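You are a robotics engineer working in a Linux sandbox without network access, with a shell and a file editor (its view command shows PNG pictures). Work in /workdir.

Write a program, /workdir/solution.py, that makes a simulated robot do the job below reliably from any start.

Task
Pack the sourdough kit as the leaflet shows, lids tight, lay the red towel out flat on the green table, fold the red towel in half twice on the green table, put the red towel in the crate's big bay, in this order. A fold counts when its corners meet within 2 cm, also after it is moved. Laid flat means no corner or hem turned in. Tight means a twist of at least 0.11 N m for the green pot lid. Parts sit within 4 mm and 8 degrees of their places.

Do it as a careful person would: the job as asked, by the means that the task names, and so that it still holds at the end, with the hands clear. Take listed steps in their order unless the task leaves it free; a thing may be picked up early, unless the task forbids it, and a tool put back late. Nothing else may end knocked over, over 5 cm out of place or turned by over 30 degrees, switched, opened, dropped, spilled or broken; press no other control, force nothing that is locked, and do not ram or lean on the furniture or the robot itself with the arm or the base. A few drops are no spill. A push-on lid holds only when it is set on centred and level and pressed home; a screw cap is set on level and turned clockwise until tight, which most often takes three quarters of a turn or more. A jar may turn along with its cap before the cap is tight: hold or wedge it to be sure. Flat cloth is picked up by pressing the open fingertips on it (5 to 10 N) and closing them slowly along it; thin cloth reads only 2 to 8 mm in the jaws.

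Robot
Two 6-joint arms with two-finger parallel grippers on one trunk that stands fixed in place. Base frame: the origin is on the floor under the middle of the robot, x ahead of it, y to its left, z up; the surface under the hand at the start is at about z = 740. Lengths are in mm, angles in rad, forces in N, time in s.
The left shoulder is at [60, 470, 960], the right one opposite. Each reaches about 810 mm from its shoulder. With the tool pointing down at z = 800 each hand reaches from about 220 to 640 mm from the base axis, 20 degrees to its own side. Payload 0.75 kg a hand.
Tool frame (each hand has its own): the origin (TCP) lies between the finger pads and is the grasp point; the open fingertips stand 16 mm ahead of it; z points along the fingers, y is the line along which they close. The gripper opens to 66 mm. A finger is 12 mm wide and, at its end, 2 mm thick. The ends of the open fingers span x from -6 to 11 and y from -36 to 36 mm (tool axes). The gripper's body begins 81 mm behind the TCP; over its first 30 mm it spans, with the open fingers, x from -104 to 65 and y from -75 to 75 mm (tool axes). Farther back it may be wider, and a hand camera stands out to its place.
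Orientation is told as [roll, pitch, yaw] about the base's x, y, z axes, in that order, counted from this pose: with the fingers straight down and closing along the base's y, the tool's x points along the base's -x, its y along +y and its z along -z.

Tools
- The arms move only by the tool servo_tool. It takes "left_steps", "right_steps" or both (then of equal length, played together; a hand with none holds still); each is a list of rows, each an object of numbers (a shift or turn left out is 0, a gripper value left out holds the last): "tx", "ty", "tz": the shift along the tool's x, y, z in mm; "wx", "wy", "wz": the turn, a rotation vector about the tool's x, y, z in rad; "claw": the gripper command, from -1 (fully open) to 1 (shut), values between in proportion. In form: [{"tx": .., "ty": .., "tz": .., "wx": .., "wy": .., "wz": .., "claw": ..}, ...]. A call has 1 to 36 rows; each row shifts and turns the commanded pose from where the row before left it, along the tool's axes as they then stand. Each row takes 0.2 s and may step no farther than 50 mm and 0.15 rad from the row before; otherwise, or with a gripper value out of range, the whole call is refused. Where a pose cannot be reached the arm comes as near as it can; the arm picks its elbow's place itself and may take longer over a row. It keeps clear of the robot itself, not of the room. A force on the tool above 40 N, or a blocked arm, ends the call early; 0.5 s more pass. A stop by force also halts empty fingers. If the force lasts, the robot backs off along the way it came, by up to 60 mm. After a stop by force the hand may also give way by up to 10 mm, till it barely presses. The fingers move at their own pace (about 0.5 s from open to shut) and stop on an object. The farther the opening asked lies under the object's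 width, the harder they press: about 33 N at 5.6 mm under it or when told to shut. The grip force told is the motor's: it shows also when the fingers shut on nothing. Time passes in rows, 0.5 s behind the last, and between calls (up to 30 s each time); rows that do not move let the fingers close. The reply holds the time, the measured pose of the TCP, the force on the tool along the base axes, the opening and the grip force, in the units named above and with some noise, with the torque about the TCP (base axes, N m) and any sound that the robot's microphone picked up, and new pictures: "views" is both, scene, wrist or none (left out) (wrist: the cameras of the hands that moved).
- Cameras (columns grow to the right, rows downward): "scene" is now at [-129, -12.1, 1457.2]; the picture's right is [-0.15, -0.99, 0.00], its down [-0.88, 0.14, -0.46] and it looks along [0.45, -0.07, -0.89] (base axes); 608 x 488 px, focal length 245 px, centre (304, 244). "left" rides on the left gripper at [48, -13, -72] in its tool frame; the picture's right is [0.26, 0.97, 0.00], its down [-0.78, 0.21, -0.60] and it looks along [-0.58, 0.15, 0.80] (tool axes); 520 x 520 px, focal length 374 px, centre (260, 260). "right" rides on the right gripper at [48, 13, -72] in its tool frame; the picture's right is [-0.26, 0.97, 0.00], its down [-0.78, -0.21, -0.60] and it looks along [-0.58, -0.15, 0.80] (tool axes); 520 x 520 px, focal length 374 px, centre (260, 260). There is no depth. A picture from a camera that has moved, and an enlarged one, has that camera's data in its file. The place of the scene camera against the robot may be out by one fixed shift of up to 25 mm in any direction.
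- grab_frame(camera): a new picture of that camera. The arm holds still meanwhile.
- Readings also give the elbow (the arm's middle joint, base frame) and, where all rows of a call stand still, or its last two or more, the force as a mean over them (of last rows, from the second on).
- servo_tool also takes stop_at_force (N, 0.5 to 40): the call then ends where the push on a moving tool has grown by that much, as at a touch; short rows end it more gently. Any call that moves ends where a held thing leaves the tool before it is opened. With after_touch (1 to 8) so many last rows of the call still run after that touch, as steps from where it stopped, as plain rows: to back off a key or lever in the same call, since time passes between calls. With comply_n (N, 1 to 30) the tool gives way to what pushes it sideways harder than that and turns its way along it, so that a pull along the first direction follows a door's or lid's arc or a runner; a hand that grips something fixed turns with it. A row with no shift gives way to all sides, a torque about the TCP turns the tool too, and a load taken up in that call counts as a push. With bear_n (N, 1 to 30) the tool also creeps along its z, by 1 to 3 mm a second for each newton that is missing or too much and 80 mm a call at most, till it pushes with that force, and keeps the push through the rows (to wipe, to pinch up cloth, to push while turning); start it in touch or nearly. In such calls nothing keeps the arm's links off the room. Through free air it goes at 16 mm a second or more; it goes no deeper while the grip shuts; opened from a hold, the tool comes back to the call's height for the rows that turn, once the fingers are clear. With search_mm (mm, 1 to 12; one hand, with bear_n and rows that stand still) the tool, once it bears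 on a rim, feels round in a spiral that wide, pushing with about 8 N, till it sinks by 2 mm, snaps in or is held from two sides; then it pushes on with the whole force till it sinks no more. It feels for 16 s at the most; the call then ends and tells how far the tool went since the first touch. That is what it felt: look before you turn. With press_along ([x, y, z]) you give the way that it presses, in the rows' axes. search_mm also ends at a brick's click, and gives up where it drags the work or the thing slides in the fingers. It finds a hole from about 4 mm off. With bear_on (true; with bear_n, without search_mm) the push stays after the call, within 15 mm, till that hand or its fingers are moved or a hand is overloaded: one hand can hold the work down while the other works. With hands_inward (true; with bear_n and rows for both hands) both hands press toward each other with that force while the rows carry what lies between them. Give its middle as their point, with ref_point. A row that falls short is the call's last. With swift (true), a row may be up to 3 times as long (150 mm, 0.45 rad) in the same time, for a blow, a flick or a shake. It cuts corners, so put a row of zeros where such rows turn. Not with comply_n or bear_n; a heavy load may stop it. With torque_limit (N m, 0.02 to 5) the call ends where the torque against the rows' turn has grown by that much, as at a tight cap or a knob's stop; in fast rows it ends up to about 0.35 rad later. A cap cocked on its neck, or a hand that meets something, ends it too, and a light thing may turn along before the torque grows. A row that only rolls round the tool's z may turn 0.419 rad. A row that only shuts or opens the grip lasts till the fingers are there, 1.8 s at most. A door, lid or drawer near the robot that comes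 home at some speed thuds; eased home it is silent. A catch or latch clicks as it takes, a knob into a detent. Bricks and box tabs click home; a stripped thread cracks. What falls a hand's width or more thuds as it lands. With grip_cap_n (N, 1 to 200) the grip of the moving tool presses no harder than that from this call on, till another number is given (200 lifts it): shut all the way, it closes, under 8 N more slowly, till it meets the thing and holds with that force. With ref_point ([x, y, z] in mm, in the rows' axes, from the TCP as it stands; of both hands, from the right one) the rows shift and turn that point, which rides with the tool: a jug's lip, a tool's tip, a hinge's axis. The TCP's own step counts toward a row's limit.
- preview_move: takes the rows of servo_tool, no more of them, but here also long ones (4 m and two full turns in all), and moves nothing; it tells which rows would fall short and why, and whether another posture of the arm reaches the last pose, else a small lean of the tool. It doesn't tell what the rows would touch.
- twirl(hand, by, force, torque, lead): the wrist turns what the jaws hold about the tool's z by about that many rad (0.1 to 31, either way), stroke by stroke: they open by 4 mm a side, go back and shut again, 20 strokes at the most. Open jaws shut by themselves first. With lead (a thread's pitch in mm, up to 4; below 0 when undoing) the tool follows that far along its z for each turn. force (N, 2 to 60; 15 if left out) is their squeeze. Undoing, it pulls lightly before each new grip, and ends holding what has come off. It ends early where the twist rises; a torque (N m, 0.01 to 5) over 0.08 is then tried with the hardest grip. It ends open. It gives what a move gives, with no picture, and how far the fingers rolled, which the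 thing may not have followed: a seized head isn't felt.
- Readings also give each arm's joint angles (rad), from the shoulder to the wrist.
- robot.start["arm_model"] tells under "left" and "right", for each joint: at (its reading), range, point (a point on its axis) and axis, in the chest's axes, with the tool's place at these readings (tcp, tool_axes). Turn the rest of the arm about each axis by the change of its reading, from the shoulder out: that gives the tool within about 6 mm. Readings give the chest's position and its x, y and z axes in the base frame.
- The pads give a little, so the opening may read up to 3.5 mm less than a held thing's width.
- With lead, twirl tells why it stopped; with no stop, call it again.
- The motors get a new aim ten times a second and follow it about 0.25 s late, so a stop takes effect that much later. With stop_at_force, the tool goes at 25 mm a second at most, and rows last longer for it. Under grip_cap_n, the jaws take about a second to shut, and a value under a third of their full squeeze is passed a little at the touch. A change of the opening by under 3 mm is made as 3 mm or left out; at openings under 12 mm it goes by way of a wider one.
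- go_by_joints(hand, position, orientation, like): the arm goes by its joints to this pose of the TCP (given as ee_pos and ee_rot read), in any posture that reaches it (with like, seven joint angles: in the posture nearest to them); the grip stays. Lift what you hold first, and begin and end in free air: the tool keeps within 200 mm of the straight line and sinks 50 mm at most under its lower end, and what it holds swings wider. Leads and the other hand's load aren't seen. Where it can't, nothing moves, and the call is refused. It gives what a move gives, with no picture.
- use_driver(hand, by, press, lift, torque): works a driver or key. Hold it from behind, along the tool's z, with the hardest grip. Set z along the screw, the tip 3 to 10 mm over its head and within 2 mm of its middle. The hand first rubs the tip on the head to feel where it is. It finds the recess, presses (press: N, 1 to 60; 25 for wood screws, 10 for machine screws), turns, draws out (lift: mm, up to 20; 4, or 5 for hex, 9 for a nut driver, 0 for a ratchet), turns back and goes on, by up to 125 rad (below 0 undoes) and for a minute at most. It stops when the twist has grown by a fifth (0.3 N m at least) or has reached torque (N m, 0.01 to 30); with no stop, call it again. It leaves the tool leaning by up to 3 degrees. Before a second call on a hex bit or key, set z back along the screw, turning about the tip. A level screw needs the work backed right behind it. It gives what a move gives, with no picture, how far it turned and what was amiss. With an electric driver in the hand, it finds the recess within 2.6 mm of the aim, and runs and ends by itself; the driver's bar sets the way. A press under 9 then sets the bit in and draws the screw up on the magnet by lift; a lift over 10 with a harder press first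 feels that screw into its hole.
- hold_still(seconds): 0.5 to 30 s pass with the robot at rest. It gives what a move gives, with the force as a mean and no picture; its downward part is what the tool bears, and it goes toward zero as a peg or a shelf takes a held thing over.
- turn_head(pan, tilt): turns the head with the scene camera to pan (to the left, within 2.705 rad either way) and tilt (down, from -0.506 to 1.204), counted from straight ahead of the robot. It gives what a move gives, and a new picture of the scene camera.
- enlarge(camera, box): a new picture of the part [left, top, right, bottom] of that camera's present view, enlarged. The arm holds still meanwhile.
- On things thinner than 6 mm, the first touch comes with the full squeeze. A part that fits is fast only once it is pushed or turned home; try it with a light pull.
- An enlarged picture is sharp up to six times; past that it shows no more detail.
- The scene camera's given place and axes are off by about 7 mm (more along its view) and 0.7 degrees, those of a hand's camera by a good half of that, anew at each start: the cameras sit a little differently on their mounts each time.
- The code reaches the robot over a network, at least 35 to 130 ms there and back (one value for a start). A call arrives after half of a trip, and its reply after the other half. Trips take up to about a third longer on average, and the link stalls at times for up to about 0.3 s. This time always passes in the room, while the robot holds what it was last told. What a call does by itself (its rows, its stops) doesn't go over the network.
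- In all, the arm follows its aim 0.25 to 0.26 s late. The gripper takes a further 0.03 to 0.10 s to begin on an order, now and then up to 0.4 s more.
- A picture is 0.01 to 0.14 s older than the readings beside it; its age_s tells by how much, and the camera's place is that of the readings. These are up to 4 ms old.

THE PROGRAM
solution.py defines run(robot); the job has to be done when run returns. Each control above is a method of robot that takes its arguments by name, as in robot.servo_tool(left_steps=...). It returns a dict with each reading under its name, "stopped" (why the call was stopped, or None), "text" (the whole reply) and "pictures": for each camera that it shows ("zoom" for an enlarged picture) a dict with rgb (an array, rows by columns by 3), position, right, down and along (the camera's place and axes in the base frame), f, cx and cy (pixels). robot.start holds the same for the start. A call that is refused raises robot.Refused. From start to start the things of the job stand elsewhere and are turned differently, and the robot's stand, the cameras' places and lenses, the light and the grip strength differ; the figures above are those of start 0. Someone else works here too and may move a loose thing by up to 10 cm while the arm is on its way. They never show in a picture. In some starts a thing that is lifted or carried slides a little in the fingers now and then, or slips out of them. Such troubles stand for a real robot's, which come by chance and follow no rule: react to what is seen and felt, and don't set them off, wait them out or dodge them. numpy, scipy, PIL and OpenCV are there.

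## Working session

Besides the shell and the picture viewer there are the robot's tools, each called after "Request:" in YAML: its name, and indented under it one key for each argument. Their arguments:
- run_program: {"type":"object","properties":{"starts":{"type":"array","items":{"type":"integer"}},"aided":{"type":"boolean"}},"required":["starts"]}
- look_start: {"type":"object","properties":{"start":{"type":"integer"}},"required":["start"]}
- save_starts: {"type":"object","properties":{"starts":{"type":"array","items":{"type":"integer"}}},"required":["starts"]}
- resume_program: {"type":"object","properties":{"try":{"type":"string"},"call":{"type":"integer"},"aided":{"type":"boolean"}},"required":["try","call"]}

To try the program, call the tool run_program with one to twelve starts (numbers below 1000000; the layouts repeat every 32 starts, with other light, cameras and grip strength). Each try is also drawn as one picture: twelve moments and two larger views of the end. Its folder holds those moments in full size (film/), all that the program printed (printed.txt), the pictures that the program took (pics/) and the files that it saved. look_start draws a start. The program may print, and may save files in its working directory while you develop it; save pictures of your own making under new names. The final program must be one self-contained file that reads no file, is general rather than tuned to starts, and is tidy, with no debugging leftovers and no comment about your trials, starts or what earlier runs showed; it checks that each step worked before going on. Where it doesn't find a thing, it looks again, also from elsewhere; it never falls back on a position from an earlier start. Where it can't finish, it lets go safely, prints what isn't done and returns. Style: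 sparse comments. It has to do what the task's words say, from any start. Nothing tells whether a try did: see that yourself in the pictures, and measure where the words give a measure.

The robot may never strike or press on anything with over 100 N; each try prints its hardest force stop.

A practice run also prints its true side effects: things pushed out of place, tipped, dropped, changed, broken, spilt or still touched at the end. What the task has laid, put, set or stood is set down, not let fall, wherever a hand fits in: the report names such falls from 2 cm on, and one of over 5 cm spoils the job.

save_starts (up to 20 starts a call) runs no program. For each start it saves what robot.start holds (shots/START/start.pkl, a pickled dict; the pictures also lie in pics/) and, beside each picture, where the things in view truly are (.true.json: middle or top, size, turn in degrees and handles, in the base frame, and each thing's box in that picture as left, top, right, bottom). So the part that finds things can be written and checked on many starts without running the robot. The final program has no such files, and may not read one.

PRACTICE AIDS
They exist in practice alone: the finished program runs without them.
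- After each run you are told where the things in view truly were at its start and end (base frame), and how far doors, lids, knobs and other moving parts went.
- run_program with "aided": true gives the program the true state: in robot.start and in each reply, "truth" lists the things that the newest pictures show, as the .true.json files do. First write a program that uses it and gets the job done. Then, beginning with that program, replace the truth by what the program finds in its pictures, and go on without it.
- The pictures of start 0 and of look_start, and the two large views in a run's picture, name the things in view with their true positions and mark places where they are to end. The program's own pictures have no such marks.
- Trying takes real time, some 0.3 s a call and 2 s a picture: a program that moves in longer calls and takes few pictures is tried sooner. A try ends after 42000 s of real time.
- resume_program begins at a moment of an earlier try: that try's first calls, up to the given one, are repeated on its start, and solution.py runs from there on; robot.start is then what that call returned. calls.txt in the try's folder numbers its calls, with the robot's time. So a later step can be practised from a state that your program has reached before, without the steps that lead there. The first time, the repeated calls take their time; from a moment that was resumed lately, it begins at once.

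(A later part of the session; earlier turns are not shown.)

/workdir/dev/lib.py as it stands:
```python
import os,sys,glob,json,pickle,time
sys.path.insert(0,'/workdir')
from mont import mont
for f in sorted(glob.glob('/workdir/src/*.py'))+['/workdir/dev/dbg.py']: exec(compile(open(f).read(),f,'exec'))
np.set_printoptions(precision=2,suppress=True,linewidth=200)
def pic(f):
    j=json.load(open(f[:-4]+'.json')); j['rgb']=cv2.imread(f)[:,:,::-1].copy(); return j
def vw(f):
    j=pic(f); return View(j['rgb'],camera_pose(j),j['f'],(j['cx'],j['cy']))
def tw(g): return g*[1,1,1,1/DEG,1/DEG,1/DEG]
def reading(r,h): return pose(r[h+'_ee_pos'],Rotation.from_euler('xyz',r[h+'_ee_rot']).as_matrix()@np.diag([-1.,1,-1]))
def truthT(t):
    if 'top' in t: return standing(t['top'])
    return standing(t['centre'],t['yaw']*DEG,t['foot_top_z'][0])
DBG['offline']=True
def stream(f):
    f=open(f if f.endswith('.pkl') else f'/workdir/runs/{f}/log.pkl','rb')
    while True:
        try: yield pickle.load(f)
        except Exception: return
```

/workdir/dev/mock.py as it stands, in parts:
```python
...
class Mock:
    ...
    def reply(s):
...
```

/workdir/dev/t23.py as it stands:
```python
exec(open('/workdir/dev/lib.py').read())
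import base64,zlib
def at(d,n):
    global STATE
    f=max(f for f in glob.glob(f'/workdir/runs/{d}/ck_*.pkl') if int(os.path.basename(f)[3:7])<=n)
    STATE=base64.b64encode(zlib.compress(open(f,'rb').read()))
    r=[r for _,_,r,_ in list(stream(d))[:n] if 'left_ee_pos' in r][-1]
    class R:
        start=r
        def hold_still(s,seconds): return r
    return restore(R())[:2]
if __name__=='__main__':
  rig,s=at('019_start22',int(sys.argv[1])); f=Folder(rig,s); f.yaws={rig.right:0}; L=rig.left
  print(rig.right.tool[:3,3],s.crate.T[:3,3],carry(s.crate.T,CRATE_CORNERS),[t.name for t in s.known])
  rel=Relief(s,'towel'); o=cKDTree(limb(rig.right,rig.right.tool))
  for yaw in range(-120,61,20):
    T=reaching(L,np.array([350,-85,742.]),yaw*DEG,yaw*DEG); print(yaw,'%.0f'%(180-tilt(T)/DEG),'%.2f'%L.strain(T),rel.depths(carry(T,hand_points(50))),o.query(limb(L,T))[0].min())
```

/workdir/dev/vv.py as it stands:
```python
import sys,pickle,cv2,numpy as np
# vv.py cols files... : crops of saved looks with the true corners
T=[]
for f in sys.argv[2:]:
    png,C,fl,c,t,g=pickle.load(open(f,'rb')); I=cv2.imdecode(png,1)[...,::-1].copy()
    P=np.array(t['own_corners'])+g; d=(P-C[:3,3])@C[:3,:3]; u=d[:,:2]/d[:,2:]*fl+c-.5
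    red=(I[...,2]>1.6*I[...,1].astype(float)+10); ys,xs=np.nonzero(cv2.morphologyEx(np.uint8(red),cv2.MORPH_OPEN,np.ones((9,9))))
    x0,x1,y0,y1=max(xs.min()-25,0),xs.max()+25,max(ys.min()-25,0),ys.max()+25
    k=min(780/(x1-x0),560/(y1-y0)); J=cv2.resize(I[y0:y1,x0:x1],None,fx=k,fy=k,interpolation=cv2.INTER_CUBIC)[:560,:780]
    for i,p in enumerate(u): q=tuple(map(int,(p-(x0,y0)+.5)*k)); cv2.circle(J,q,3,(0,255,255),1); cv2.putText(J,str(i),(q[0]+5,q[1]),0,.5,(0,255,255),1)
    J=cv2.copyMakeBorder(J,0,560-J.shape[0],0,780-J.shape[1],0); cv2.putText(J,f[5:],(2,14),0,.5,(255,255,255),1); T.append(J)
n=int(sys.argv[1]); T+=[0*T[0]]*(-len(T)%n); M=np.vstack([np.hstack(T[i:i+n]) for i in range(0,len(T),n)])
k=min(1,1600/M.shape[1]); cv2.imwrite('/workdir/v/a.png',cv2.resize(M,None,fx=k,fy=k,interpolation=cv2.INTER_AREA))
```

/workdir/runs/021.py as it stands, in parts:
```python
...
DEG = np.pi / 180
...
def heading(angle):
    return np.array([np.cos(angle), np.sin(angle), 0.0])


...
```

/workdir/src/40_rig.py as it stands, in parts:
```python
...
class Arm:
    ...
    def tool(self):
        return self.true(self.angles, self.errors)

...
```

View /workdir/v/a.png

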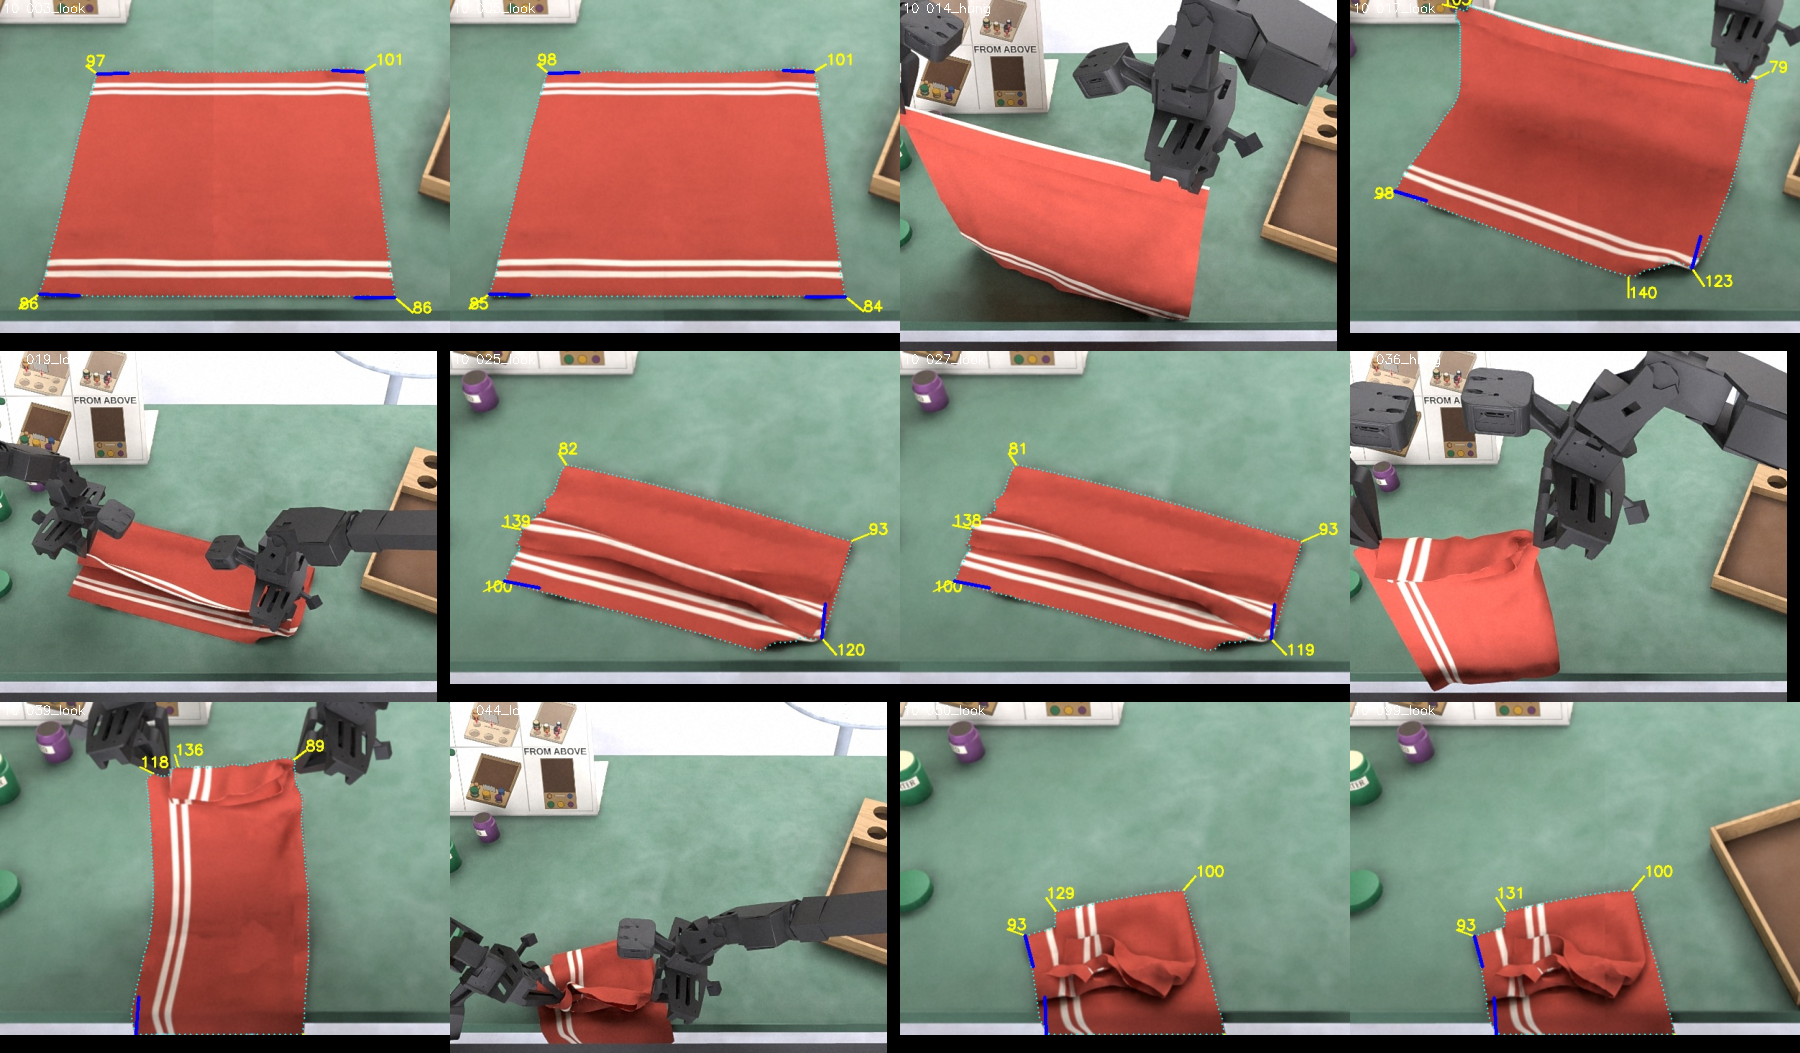

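```bash
cd /workdir && cat > dev/t31.py <<'EOF'
__name__='x'; exec(open('/workdir/dev/t23.py').read())
d=sys.argv[1]; rig,s=at(d,int(sys.argv[2])); L=list(stream(d)); away=heading(float(sys.argv[3])*DEG)
for n in map(int,sys.argv[4:]):
    rig.reply=L[n-1][2]
    print(n,*['%s tip %s w%.1f outer-lower %.2f deg F %s |'%(a.side[0],a.tip,a.width,a.tool[2,1]*np.sign(a.tool[:3,1]@away)/DEG,rig.reply[a.side+'_ft_force']) for a in rig.arms])
EOF
sed -i 's/STATE=base64.b64encode(zlib.compress(open(f,.rb.).read()))/st=pickle.load(open(f,"rb")); st["more"]["name"]=d; STATE=base64.b64encode(zlib.compress(pickle.dumps({0:st})))/' dev/t23.py
python3 dev/t31.py 025_start10 25 -20 8 9 10 11 18 20 21; grep "CLOTH\|pinch\|CHECK" runs/024_start10/out.txt | cut -c1-150; python3 dev/vv.py 2 runs/025_start10/v0025.pkl runs/025_start10/v0039.pkl
```

```text
RESUME 025_start10 347.9
8 l tip [298.92 248.48 776.13] w50.0 outer-lower -0.35 deg F [-2.2, 3.7, 1.9] | r tip [ 300.44 -117.58  778.4 ] w49.5 outer-lower 0.36 deg F [-4.1, -5.9, 1.9] |
9 l tip [297.29 249.41 741.03] w50.0 outer-lower -0.20 deg F [1.1, 0.0, 7.8] | r tip [ 296.82 -121.34  740.96] w49.5 outer-lower -0.09 deg F [-1.4, -2.5, 10.5] |
10 l tip [314.51 248.23 741.  ] w5.8 outer-lower -0.72 deg F [-5.2, 2.1, 11.9] | r tip [ 313.6  -118.45  741.15] w6.0 outer-lower -0.71 deg F [-6.3, -4.2, 11.7] |
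11 l tip [323.44 247.31 754.11] w2.5 outer-lower -0.30 deg F [-1.9, 0.6, -3.7] | r tip [ 323.07 -119.9   753.66] w2.2 outer-lower -0.18 deg F [-0.6, -0.4, -3.3] |
18 l tip [465.59 303.17 756.17] w2.2 outer-lower 0.18 deg F [2.2, -1.3, -3.7] | r tip [333.83 -43.83 756.77] w2.2 outer-lower 0.04 deg F [-0.7, -0.1, 2.8] |
20 l tip [467.05 301.88 743.53] w2.5 outer-lower 0.71 deg F [-1.5, 0.4, 8.9] | r tip [333.39 -43.89 742.36] w2.2 outer-lower 0.03 deg F [0.2, 0.4, 6.2] |
21 l tip [442.88 310.6  742.51] w49.0 outer-lower 0.89 deg F [6.4, -2.7, 8.3] | r tip [316.93 -38.5  742.28] w48.5 outer-lower 0.48 deg F [6.6, 6.5, 8.0] |
3 314s   CLOTH  [[264, -130, 741], [616, -122, 746], [618, 262, 741], [266, 267, 746]] 1.0 757.0 {}
10 328s pinch left [445.5 242.6 742. ] yaw 0 lean 0 [ 1.9 -1.8 18. ] 2.0 50.0
10 328s pinch right [ 447.3 -115.8  742. ] yaw 0 lean 0 [ 4.2  1.6 23.2] 0.0 50.0
21 341s   CLOTH hung [[273, 58, 741], [585, 109, 745], [433, 404, 755], [422, 396, 752]] 0.49 919.0 {}
23 344s   CLOTH laid [[272, 55, 741], [586, 110, 745], [359, 417, 741], [365, 374, 746]] 0.57 787.0 {}
26 353s CHECKPOINT fold1
28 353s   CLOTH  [[272, 55, 741], [586, 110, 745], [360, 418, 741], [367, 375, 746]] 0.57 787.0 {}
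35 370s pinch left [479.6 259.7 742. ] yaw 0 lean 0 [-1.9 -1.9 10.5] 2.0 50.0
35 370s pinch right [316.4 117.5 742. ] yaw 0 lean 0 [-1.5  1.9 12.2] 2.5 50.0
56 390s   CLOTH hung [[529, -93, 898], [529, 226, 785], [536, 343, 759], [453, 129, 741]] 0.19 956.0 {}
58 394s   CLOTH laid [[369, -95, 741], [474, 231, 767], [500, 358, 741], [449, 130, 741]] 0.44 772.0 {}
61 403s CHECKPOINT fold2
63 403s   CLOTH  [[364, -72, 741], [477, 237, 767], [501, 365, 741], [448, 134, 741]] 0.48 768.0 {}
70 417s pinch left [327.4 318.3 742. ] yaw 0 lean 0 [24.6 -2.9 12.4] 3.0 50.0
70 417s pinch right [312.4 -57.3 742. ] yaw 0 lean 0 [22.8 -3.8 10.7] 0.0 50.0
79 426s   CLOTH hung [[332, 41, 741], [519, 263, 763], [454, 344, 802], [415, 246, 741]] 0.22 940.0 {}
81 430s   CLOTH laid [[334, 35, 741], [457, 279, 789], [443, 321, 743], [413, 248, 741]] 0.24 789.0 {}
86 438s   CLOTH  [[334, 35, 741], [465, 277, 783], [451, 322, 743], [413, 248, 741]] 0.25 785.0 {}
```

View /workdir/v/a.png

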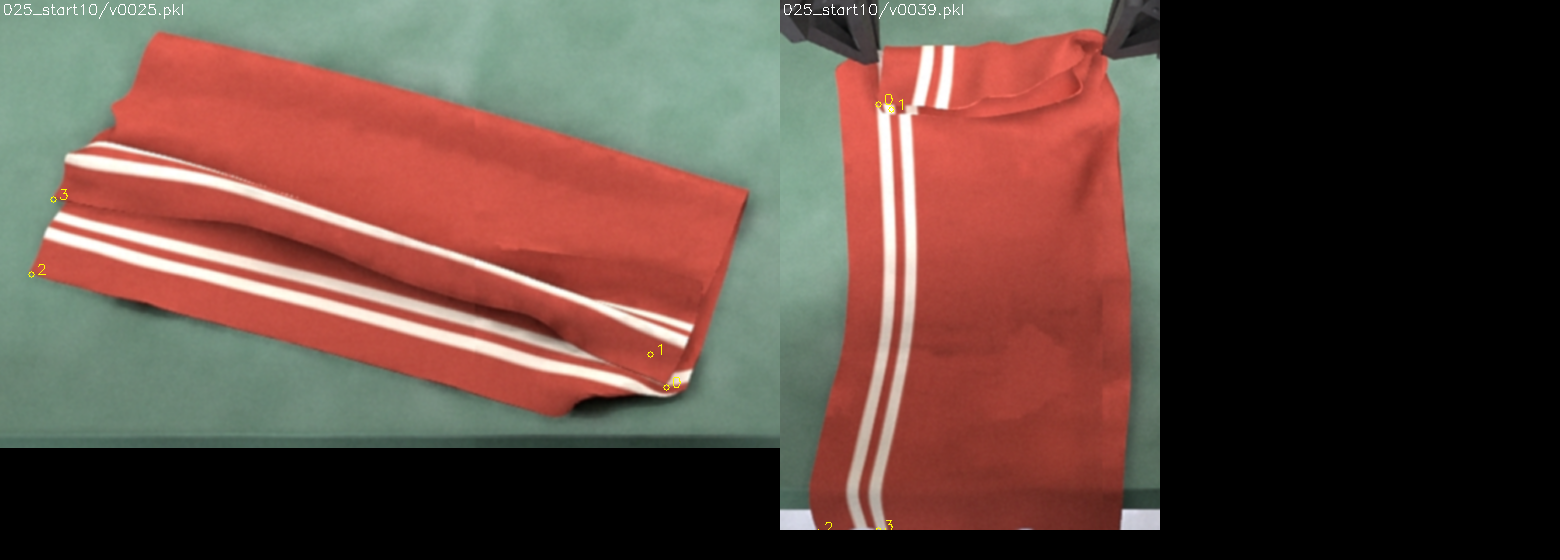

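```bash
cd /workdir && wc -l src/*.py dev/*.py | tail -60 && cat src/75_fold.py
```

```text
    15 dev/col0.py
    11 dev/crate0.py
    68 dev/crate1.py
    87 dev/dbg.py
    17 dev/fin0.py
    17 dev/geo0.py
    14 dev/h1.py
    20 dev/h2.py
    33 dev/h3.py
    32 dev/kin0.py
    20 dev/lib.py
    66 dev/mock.py
    18 dev/plan_pic.py
    35 dev/replay.py
     1 dev/state.py
    21 dev/t1.py
    21 dev/t10.py
     5 dev/t11.py
    41 dev/t12.py
    38 dev/t13.py
    15 dev/t14.py
    13 dev/t15.py
     7 dev/t16.py
    11 dev/t17.py
     7 dev/t18.py
     7 dev/t19.py
    40 dev/t2.py
     9 dev/t20.py
     8 dev/t21.py
    14 dev/t22.py
    17 dev/t23.py
    15 dev/t24.py
     8 dev/t25.py
     7 dev/t26.py
    16 dev/t27.py
    17 dev/t28.py
    21 dev/t29.py
    28 dev/t3.py
    27 dev/t30.py
     5 dev/t31.py
    35 dev/t4.py
    10 dev/t5.py
    20 dev/t6.py
    13 dev/t7.py
     9 dev/t8.py
    18 dev/t9.py
    19 dev/tl.py
     5 dev/tm.py
    21 dev/vis0.py
    13 dev/vv.py
     7 dev/x1.py
    25 dev/x2.py
    57 dev/x3.py
    26 dev/x4.py
    40 dev/x5.py
    23 dev/x6.py
    18 dev/x7.py
    78 dev/x8.py
    12 dev/x9.py
  3780 total
# ---------------------------------------------------------------- handling the towel

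GAPE = 50.0
MARGIN = 14.0  # between a pinch and the side of the towel
Grasp = collections.namedtuple('Grasp', 'point way play')  # the fingers close along way, give or take play degrees


def tip_grasp(tip):
    """A pinch with the outer fingertip just inside the tip; at a true corner it closes across the long hem."""
    if tip.hem is None:
        return Grasp(tip.point - (GAPE / 2 + 10) * tip.out, -tip.out, 40 if tip.angle < 75 * DEG else 90)
    side = -np.sqrt(2) * tip.out - tip.hem
    way = unit(side + 0.18 * tip.hem)
    return Grasp(tip.point + MARGIN * tip.hem + 6 * side + GAPE / 2 * way, way, 20)


def reaching(arm, point, R, least=0, toward=None):
    """The pose with the fingertips at the point and the axes R leant outward by as nearly least degrees as will do."""
    axis, options = np.cross(heading(arm.radial(point) if toward is None else toward), Z), []
    for lean in sorted(range(0, 85, 2), key=lambda lean: abs(lean - least)):
        T = pose(point, spin(lean * DEG * axis) @ R) @ pose(-TIP)
        options.append((arm.strain(T), T))
        if options[-1][0] < 0.6:
            break
    return min(options, key=first)[1]


def abreast(arms, middle, angle, span):
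    """Both hands' poses on a line across the bearing angle. Close together they lean apart, the far-reaching one more."""
    crowded, aside = np.interp(span, (170, 290), (1, 0)), np.clip(middle[1] / 20, -9, 9)
    return {arm: reaching(arm, middle + arm.sign * span / 2 * heading(angle + np.pi / 2),
                          downward(angle - arm.sign * np.pi / 2, crowded * (23 - arm.sign * aside) * DEG)) for arm in arms}


def limb(arm, T):
    """Points of the hand and the forearm."""
    q = arm.joints(T)
    elbow = arm.shoulder + spin(q[0] * Z) @ spin(q[1] * Y) @ UPPER
    core = np.vstack([np.linspace(carry(T, -110 * Z), wrist(T), 4), np.linspace(wrist(T), elbow, 10)])
    return np.vstack([carry(T, hand_points(GAPE))] + [core + 35 * way for way in (X, Y, Z, -X, -Y, -Z)])


class Hands:
    """Pinches, carries and lets go of cloth."""

    def __init__(self, rig, scene):
        self.rig, self.scene = rig, scene
        self.holding = []  # the latest last

    def span(self):
        return norm(self.holding[0].tip - self.holding[-1].tip)

    def move(self, *legs, speed=210.0, rest=0):
        arrived = self.rig.go(*legs, speed=speed, rest=rest, touching=len(legs[0]) > 1)
        log('  moved', arrived, [(arm.side, arm.miss(T), arm.width, int(180 - tilt(T) / DEG), self.rig.reply[arm.side + '_ft_force']) for arm, T in legs[-1].items()])  #DBG
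        if not arrived:
            self.jaws(self.holding, [0])
        if any(arm.width < 0.8 for arm in self.holding):
            raise Trouble('the towel slipped out of the fingers')
        if not arrived:
            self.rig.go(legs[-1], speed=speed / 2)

    def jaws(self, arms, widths, shifts=None):
        """Takes the fingers through the widths while the hands shift evenly; tells whether they got to the end."""
        rows = {arm.side + '_steps': [{**(arm.row(shifted(arm.command, shifts[arm] / len(widths))) if shifts else {}),
                                       'claw': float(1 - 2 * width / OPEN)} for width in widths] for arm in arms}
        stopped = self.rig.call('servo_tool', **rows)['stopped']
        for arm in arms if stopped else ():
            arm.resync()
        return not stopped

    def bear(self, poses, force):
        self.rig.follow({arm: arm.path(shifted(T, 8 * Z), 90) + arm.path(arm.pressing(force, T), 70, shifted(T, 8 * Z))
                         for arm, T in poses.items()}, touching=True)

    def pinch(self, poses, ways, gape, above=None):
        """The inner fingertips stay while the outer ones gather the cloth along the ways; tells whether all hold some."""
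        self.jaws(poses, [gape])
        Relief(self.scene, 'towel').travel(above or {arm: shifted(T, 40 * Z) for arm, T in poses.items()}, 0)
        if above:
            self.rig.go({arm: shifted(T, 35 * Z) for arm, T in poses.items()}, speed=120)
        shut = {arm: shifted(T, gape / 2 * ways[arm]) for arm, T in poses.items()}
        for _ in range(3):
            self.bear({arm: shifted(T, -gape / 2 * ways[arm]) for arm, T in shut.items()}, 9)
            if self.jaws(poses, np.linspace(gape, 0, 2 + int(gape / 10))[1:], {arm: gape / 2 * ways[arm] for arm in poses}):
                break
            gape = max(arm.width for arm in poses)
        for arm, T in shut.items(): log('pinch', arm.side, carry(T, TIP), 'lean %.0f' % (180 - tilt(T) / DEG), arm.miss(T), arm.width, gape)  #DBG
        self.rig.go({arm: shifted(T, 12 * Z) for arm, T in shut.items()}, speed=50)
        self.holding += poses
        return all(arm.width > 0.8 for arm in poses)

    def smooth_out(self, poses, ways, gape=GAPE):
        """Opens the fingers while they bear down, the outer ones against the ways, which spreads the pleats again."""
        self.bear(poses, 6)
        self.jaws(poses, np.linspace(12, gape, 6), {arm: -(gape / 2 + 4) * way for arm, way in ways.items()})
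        log('  smoothed', [(arm.side, arm.miss(T), arm.width) for arm, T in poses.items()])  #DBG
        self.withdraw(poses)

    def let_go(self, arms):
        """Lowers what these hands hold, and opens them there."""
        relief, goals = Relief(self.scene, 'towel'), {}
        for arm in set(arms) & set(self.holding):
            room = -relief.depths(carry(arm.tool, hand_points(GAPE)))[2]
            if room > 30:
                goals[arm] = reaching(arm, arm.tip - (room - 15) * Z, arm.tool[:3, :3])
        if goals:
            self.rig.go(goals)
        self.jaws(arms, [GAPE])
        self.withdraw(arms)

    def withdraw(self, arms):
        self.holding = [arm for arm in self.holding if arm not in arms]
        self.rig.go(*[{arm: shifted(arm.tool, 20 * Z) @ pose(-back * Z) for arm in arms} for back in (0, 40)], speed=130)
        self.rig.park(arms)

    def recover(self):
        """Takes away the hands that hold nothing."""
        self.holding = [arm for arm in self.holding if arm.width > 0.8]
        empty = [arm for arm in self.rig.arms if arm not in self.holding]
        if empty:
            self.let_go(empty)


class HeldEdge:
    """An edge of the towel that both hands hold by its ends, with cloth that long behind it.

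    A station is where the middle of the edge would lie, and the bearing from there into the cloth."""

    def __init__(self, hands, left, right, length, lip):
        self.hands, self.arms = hands, hands.rig.arms
        self.span, self.length, self.inset = norm(left - right) - 2 * MARGIN, length, lip + GAPE
        self.drop = length - self.inset
        middle, angle = self.station(left, right)
        away = heading(angle)
        point = middle + (self.inset - GAPE / 2) * away + 2 * Z
        ways = dict.fromkeys(self.arms, away)
        above = abreast(self.arms, point + 70 * Z, angle, self.span)
        above = {arm: shifted(T, arm.sign * 30 * np.cross(Z, away)) for arm, T in above.items()}
        held = hands.pinch(abreast(self.arms, point, angle, self.span), ways, GAPE, above)
        self.state = np.r_[middle + self.inset * away + 14 * Z, angle]
        if not held:
            self.finish(middle, angle)
            raise Trouble('the fingers miss the towel')
        self.span += 3
        self.sweep(middle, angle, (self.inset + 25, 80), (self.inset + 50, 180))

    @staticmethod
    def station(left, right):
        return np.r_[(left + right)[:2] / 2, TABLE], bearing(np.cross(left - right, Z))

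    def sweep(self, middle, angle, *offsets, speed=150, rest=0):
        """Takes the fingertips through places given by how far they lie behind and above the station."""
        legs = []
        for behind, above in offsets:
            state = np.r_[middle + behind * heading(angle) + above * Z, angle]
            change = state - self.state
            count = int(max(norm(change[:3]) / (0.2 * speed), abs(change[3]) / 0.09)) + 1
            legs += [abreast(self.arms, s[:3], s[3], self.span) for s in np.linspace(self.state, state, count + 1)[1:]]
            self.state = state
        self.hands.move(*legs, speed=240, rest=rest)

    def finish(self, middle, angle):
        poses = abreast(self.arms, middle + self.inset * heading(angle) + 2 * Z, angle, self.span)
        self.hands.smooth_out(poses, dict.fromkeys(self.arms, heading(angle)))

    def lay(self, middle, angle, lead):
        """Lays the cloth down toward the station; its free end lands farther off by lead and is drawn straight."""
        far, drop = self.length + lead, self.drop
        self.sweep(middle, angle, (far - 30, drop + 70), (far, drop + 25), rest=3)
        snap(self.hands.rig, 'hung')  #DBG
        self.sweep(middle, angle, (far - 5, drop), (far - 0.4 * drop, 0.75 * drop), (self.inset + 20, 32), (self.inset, 14), speed=130)
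        self.finish(middle, angle)

    def lay_half(self, middle, angle):
        """Draws the free end to the station at a shallow slope and lays the lower half down behind it."""
        drop, half = self.drop, self.length / 2
        self.sweep(middle, angle, (-20, drop + 40), (-70, drop + 14), rest=3)
        snap(self.hands.rig, 'hung')  #DBG
        self.sweep(middle, angle, (-10, drop - 14), (55, drop - 42), (half - 5, drop - half + 14), speed=120)

    def lay_back(self, left, right):
        """Brings the held edge down on the edge between the two points."""
        middle, angle = self.station(left, right)
        rest = self.length / 2 - self.inset
        self.sweep(middle, angle, (self.inset + 0.55 * rest, 0.72 * rest), (self.inset + 18, 32), (self.inset, 16), speed=100)
        snap(self.hands.rig, 'laid')  #DBG
        self.finish(middle, angle)


class Folder:
    """Works in a lane of the table to the left of the crate; its origin is the middle of the flat towel's near hem."""

    def __init__(self, rig, scene):
        self.rig, self.scene, self.hands = rig, scene, Hands(rig, scene)

    @property
    def origin(self):
        crate = carry(self.scene.crate.T, CRATE_CORNERS)[:, 1].max()
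        return np.array([max(self.scene.table.foot[0] - 340, 268), np.clip(crate + 245, 30, 120), TABLE])

    def look(self, height=2):
        origin = self.origin
        return Outline(self.rig.overview(origin + [[-25, -400, 0], [-25, 400, 0], [480, 0, 0]], 1040), TABLE + height)

    def pinching(self, arm, grasp, relief):
        """The cost and the tool pose of the best way to make that pinch."""
        others = [cKDTree(limb(other, other.tool)) for other in self.hands.holding if other is not arm]
        options = []
        for half, off in itertools.product((-90, 90), range(-grasp.play, grasp.play + 1, 10)):
            yaw = bearing(grasp.way) + (half + off) * DEG
            for least in (0, 14, 28):
                T = reaching(arm, grasp.point, downward(yaw), least, yaw)
                cost = relief.cost(arm, shifted(T, 6 * Z), hand_points(GAPE), 35) / 3 + abs(off) + (180 - tilt(T) / DEG) / 2
                if cost < np.inf and all(other.query(limb(arm, T))[0].min() > 20 for other in others):
                    options.append((cost + 15 * abs(wrap(yaw - arm.radial(grasp.point))), T))
                    break
        return min(options, key=first, default=(np.inf, None))

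    def pinch(self, plan):
        """Pinches the towel where plan(outline) says, farther in after each miss."""
        relief = Relief(self.scene, 'towel')
        for gape in (GAPE, GAPE + 8, OPEN):
            poses, ways = {}, {}
            for arm, grasp in plan(self.look()).items():
                point = grasp.point + 0.7 * (gape - GAPE) * grasp.way
                cost, poses[arm] = self.pinching(arm, grasp._replace(point=point), relief)
                if cost == np.inf:
                    raise Trouble('the towel cannot be reached')
                ways[arm] = poses[arm][:3, 1] * np.sign(poses[arm][:3, 1] @ grasp.way)
            if self.hands.pinch(poses, ways, gape):
                return
            self.hands.let_go(poses)
        raise Trouble('the fingers miss the towel')

    def first_grip(self, outline):
        """Both near corners if the towel lies fairly open, or else its handiest tip."""
        relief = Relief(self.scene, 'towel')
        both = {arm: tip_grasp(tip) for arm, tip in zip(self.rig.arms, outline.near_tips())}
        if ((outline.area > 0.6 or outline.shows_long_hem()) and norm(np.subtract(*[g.point for g in both.values()])) > 240
                and all(self.pinching(arm, grasp, relief)[0] < np.inf for arm, grasp in both.items())):
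            return both
        tips = sorted(outline.tips, key=lambda tip: tip.angle)[:3]
        tips += [outline.extreme(way)._replace(angle=np.pi, hem=None) for way in (Y, -Y, -X)]
        _, arm, tip = min(((self.pinching(arm, tip_grasp(tip), relief)[0] / 3 + tip.angle / DEG + 30 * (tip.hem is None)
                            + 100 * (tip.point[0] < 265), arm, tip) for arm in self.rig.arms for tip in tips), key=first)
        return {arm: tip_grasp(tip)}

    def regrip(self, outline):
        """A hand takes the trailing corner on its side: the free hand, or else the one with the older grip.

        Where the towel hangs by a diagonal, that hand holds on toward which the corner's long hem runs."""
        holding = self.hands.holding
        arm, keeper = sorted(self.rig.arms, key=lambda arm: arm is holding[-1])
        if arm in holding:
            if outline.shows_long_hem():
                return self.hands.let_go(self.rig.arms)
            if self.hands.span() > LONG:
                hems = {arm: outline.trailing(arm).hem for arm in (arm, keeper)}
                arm = next((arm for arm, hem in hems.items() if hem is not None and hem[1] * arm.sign < 0), arm)
            self.hands.let_go([arm])
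            if outline.area < 0.38:
                return
        self.pinch(lambda outline: {arm: tip_grasp(outline.trailing(arm))})

    def hanging(self, x, ys, z, least=0):
        return {arm: reaching(arm, np.array([x, y, TABLE + max(z, 15)]), downward(-arm.sign * 50 * DEG), least)
                for arm, y in ys.items()}

    def stretch(self):
        """Moves the hands apart till the towel holds them back; returns their places across the lane."""
        middle, span = self.origin[1], max(self.hands.span(), 200)
        while span < 520:
            self.hands.move(self.hanging(430, {arm: middle + arm.sign * span / 2 for arm in self.rig.arms}, 420))
            if self.hands.span() < span - 8:
                break
            span += 20
        log('span', span, self.hands.span())  #DBG
        return {arm: middle + arm.sign * (self.hands.span() / 2 + 1) for arm in self.rig.arms}

    def hanging_length(self):
        outline, top = self.look(), self.hands.holding[0].tip
        eye, lowest = outline.view.eye, outline.extreme(-X).point
        bottom = eye + (lowest - eye) * (top[0] - 8 - eye[0]) / (lowest[0] - eye[0])
        log('length', top[2] - bottom[2], top)  #DBG
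        return np.clip(top[2] - bottom[2], 150, 490)

    def trail(self):
        """Lets the towel hang and draws it away over the table, so that its lowest part trails toward the robot."""
        holding = self.hands.holding
        top = max(arm.tip[2] for arm in holding) + 60
        self.hands.move({arm: reaching(arm, np.r_[arm.tip[:2], top], arm.tool[:3, :3]) for arm in holding})
        if len(holding) == 1:
            lanes = [{holding[0]: holding[0].sign * y} for y in (70, 0, 0, 40, 130)]
            self.hands.move(self.hanging(390, lanes.pop(0), 540), rest=3)
        else:
            lanes = [self.stretch()] * 4
        length = self.hanging_length()
        self.hands.move(self.hanging(232, lanes[0], length + 35), rest=3)
        self.hands.move(*[self.hanging(x, ys, length + z, 24)
                          for (x, z), ys in zip(((240, 15), (410, -65), (583, -290)), lanes[1:])], speed=160)

    def lay_out(self, outline):
        """Lifts the towel by its near hem and draws it over the table toward the robot."""
        left, right = (tip.point for tip in outline.near_tips())
        edge = HeldEdge(self.hands, *outline.near_edge(np.cross(unit(left - right), Z)), SHORT, 6)
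        edge.lay(self.origin, 0, 25)

    def flatten(self):
        for _ in range(ROUNDS):
            try:
                outline = self.look()
                if self.hands.holding:
                    self.regrip(outline)
                elif outline.is_flat():
                    return
                elif outline.shows_whole_hem():
                    self.lay_out(outline)
                else:
                    self.pinch(self.first_grip)
            except Trouble as trouble:
                log('TROUBLE', trouble)  #DBG
                self.hands.recover()
            while self.hands.holding:
                try:
                    self.trail()
                    break
                except Trouble as trouble:
                    log('TROUBLE', trouble)  #DBG
                    self.hands.let_go(sorted(self.hands.holding, key=lambda arm: arm.width)[:1])
        raise Trouble('the towel does not lie flat')

    def double(self, edge, middle, angle, is_straight):
        """Lays the lower half down away from the robot, and the upper half back on it."""
        for _ in range(3):
            edge.lay_half(middle, angle)
            outline = self.look(3)
            ends = outline.near_edge(heading(angle))
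            log('half', ends[:, :2].tolist(), cKDTree(outline.points).query(ends)[0], np.int32(outline.stripe_depths(*ends)), 'off', ends.mean(0) - middle)  #DBG
            if is_straight(outline, *ends) and cKDTree(outline.points).query(ends)[0].max() < 14:
                break
            edge.sweep(middle, angle, (0.4 * edge.length, edge.drop + 40))
        else:
            edge.lay_half(middle, angle)
            ends = self.look(3).near_edge(heading(angle))
        edge.lay_back(*ends)

    def fold_lengthwise(self):
        """Leaves the doubled towel aslant, so that both hands reach its right end."""
        origin, angle = self.origin, -20 * DEG
        corner = np.array([max(origin[0], 308), origin[1] - 140, TABLE])
        edge = HeldEdge(self.hands, *self.look().corners[[3, 0]], SHORT, 6)
        self.double(edge, corner + LONG / 2 * heading(angle + np.pi / 2), angle, Outline.is_hem)
        outline = self.look(5)
        log('fold1', np.int32(outline.stripe_depths(*outline.corners[[3, 0]])))  #DBG

    def fold_across(self):
        edge = HeldEdge(self.hands, *self.look(5).corners[:2], LONG, 8)
        self.double(edge, np.array([self.origin[0] + 15, 140, TABLE]), 0, lambda outline, left, right: True)
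        self.look(8)

    def stow(self):
        """Lifts the folded towel by its open edges and lays it into the bay."""
        crate = self.scene.crate
        angle = (bearing(crate.T[:3, 0]) + 30 * DEG) % (np.pi / 2) - 30 * DEG
        edge = HeldEdge(self.hands, *self.look(8).corners[[3, 0]], LONG / 2, 10)
        edge.lay(carry(crate.T, Crate.BAY) - (LONG / 4 - 1) * heading(angle), angle, 4)
        self.look(12)
```

```bash
cd /workdir && cat src/70_towel.py
```

```text
# ---------------------------------------------------------------- seeing the towel

LONG, SHORT = 393.0, 353.0
STRIPES = 34.0  # their distance from the long hems
Tip = collections.namedtuple('Tip', 'point out angle hem')


def quadrangle(points):
    """The near right, far right, far left and near left corner, from a line fitted to each side."""
    box = np.c_[cv2.boxPoints(cv2.minAreaRect(np.float32(points[:, :2]))), points[:4, 2]]
    box = box[np.argsort([bearing(corner - box.mean(0)) for corner in box])]
    lines = []
    for a, b in zip(np.roll(box, 1, 0), box):
        along, inward = unit(b - a), np.cross(Z, unit(b - a))
        s, depth = (points - a) @ along, (points - a) @ inward
        near = (np.abs(s / norm(b - a) - 0.5) < 0.38) & (depth < 0.4 * depth.max())
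        slope, offset = np.polyfit(s[near], depth[near], 1) if near.sum() > 20 else (0, 0)
        normal = inward - slope * along
        lines.append(np.r_[normal[:2], -offset - normal @ a])
    meets = np.cross(lines, np.roll(lines, -1, 0))
    return np.c_[meets[:, :2] / meets[:, 2:], box[:, 2]]


class Outline:
    """The towel's outline in a scene picture, cast on the plane at z, and its pointed places."""

    def __init__(self, view, z=TABLE + 2):
        red = morph(view.tint('red') > 0.5, cv2.MORPH_OPEN, 1)
        pale = (view.tint('table') < 0.3) & (view.rgb[..., 1] > 0.9 * np.median(view.rgb[..., 1]))
        self.view, self.stripes = view, np.float32(pale & ~red & morph(red, cv2.MORPH_CLOSE, 14))
        patches = blobs(morph(red | (self.stripes > 0), cv2.MORPH_CLOSE, 4), 3000)
        if not patches:
            raise Trouble('the towel is not in view')
        pixels = max(cv2.findContours(np.uint8(patches[0]), cv2.RETR_EXTERNAL, cv2.CHAIN_APPROX_NONE)[0], key=len)
        points = ndimage.gaussian_filter1d(view.onto(pixels[:, 0], z), 1.5, axis=0, mode='wrap')
        run = np.r_[0, np.cumsum(norm(np.diff(points, axis=0), axis=1))]
        self.points = np.stack([np.interp(np.arange(0, run[-1], 2.0), run, column) for column in points.T], 1)
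        self.area = cv2.contourArea(np.float32(self.points[:, :2])) / (LONG * SHORT)
        self.corners = quadrangle(self.points)
        self.sides = norm(self.corners - np.roll(self.corners, 1, 0), axis=1)  # near, right, far, left
        before, after = (unit(np.roll(self.points, 18 * way, 0) - np.roll(self.points, 3 * way, 0)) for way in (1, -1))
        angles = np.arctan2(np.cross(after, before)[:, 2], (before * after).sum(1)) % (2 * np.pi)
        bulge = self.points - ndimage.gaussian_filter1d(self.points, 8, axis=0, mode='wrap')
        height = norm(bulge, axis=1) * (angles < 140 * DEG)
        peaks = (height > 2) & (height == ndimage.maximum_filter1d(height, 25, mode='wrap'))
        self.tips = [self.tip(k, -unit(before[k] + after[k]), angles[k]) for k in np.flatnonzero(peaks)]
        show_outline(view, self)  #DBG

    def tip(self, k, out, angle):
        """The stripes run beside the long hem, so they end in the other edge of a true corner."""
        inside = np.roll(self.points, -k, 0) - 9 * out
        before, after = (sample(self.stripes, self.view.project(inside[way * np.arange(4, 23)])).mean() for way in (-1, 1))
        is_corner = abs(before - after) > 0.15 and 60 * DEG < angle < 125 * DEG
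        hem = spin(np.sign(before - after) * 135 * DEG * Z) @ out if is_corner else None
        return Tip(self.points[k] + 1.5 * out, out, angle, hem)

    def extreme(self, way):
        """The tip that sticks out farthest that way."""
        point = self.points[(self.points @ way).argmax()]
        close = self.points[norm(self.points - point, axis=1) < 45]
        return min([tip for tip in self.tips if norm(tip.point - point) < 25]
                   + [Tip(point, unit(point - close.mean(0)), np.pi, None)], key=lambda tip: tip.angle)

    def trailing(self, arm):
        return self.extreme(unit([-1, 0.45 * arm.sign, 0]))

    def near_tips(self):
        return [self.extreme(unit([-1, side, 0])) for side in (1, -1)]

    def near_edge(self, away=X):
        """The left and the right end of the nearest edge."""
        depth = self.points @ away
        return quadrangle(self.points[depth < depth.min() + 110])[[3, 0]]

    def stripe_depths(self, left, right):
        """How far the stripes lie behind the edge between the two points, at places along it; 0 where none show."""
        edge = self.points[cKDTree(self.points).query(np.linspace(left, right, 16)[1:-1])[1]]
        depths = np.arange(0, 80, 2.0)
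        marks = sample(self.stripes, self.view.project(edge[:, None] + depths[:, None] * np.cross(unit(left - right), Z)))
        return (marks.sum(1) > 3) * (marks @ depths) / (marks.sum(1) + 1e-6)

    def is_hem(self, left, right, tolerance=9):
        return (np.abs(self.stripe_depths(left, right) - STRIPES) < tolerance).mean() > 0.75

    def shows_long_hem(self):
        """Whether a long hem faces the robot, turned in or not."""
        left, right = (tip.point for tip in self.near_tips())
        return self.area > 0.5 and norm(left - right) > 0.8 * LONG and (self.stripe_depths(left, right) > 0).mean() > 0.8

    def shows_whole_hem(self):
        left, right = self.near_tips()
        return (self.area > 0.5 and abs(norm(left.point - right.point) - LONG) < 18
                and max(left.angle, right.angle) < 120 * DEG and self.is_hem(left.point, right.point))

    def flaw(self):
        """How far it strays from a four-sided shape."""
        sides = np.vstack([np.linspace(a, b, 30) for a, b in zip(np.roll(self.corners, 1, 0), self.corners)])
        return cKDTree(self.points).query(sides)[0].max()

    def measures(self, width, depth, tolerance):
        return np.abs(self.sides - (width, depth, width, depth)).max() < tolerance

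    def is_flat(self):
        return self.measures(LONG, SHORT, 16) and self.flaw() < 15 and self.is_hem(*self.corners[[3, 0]])
```

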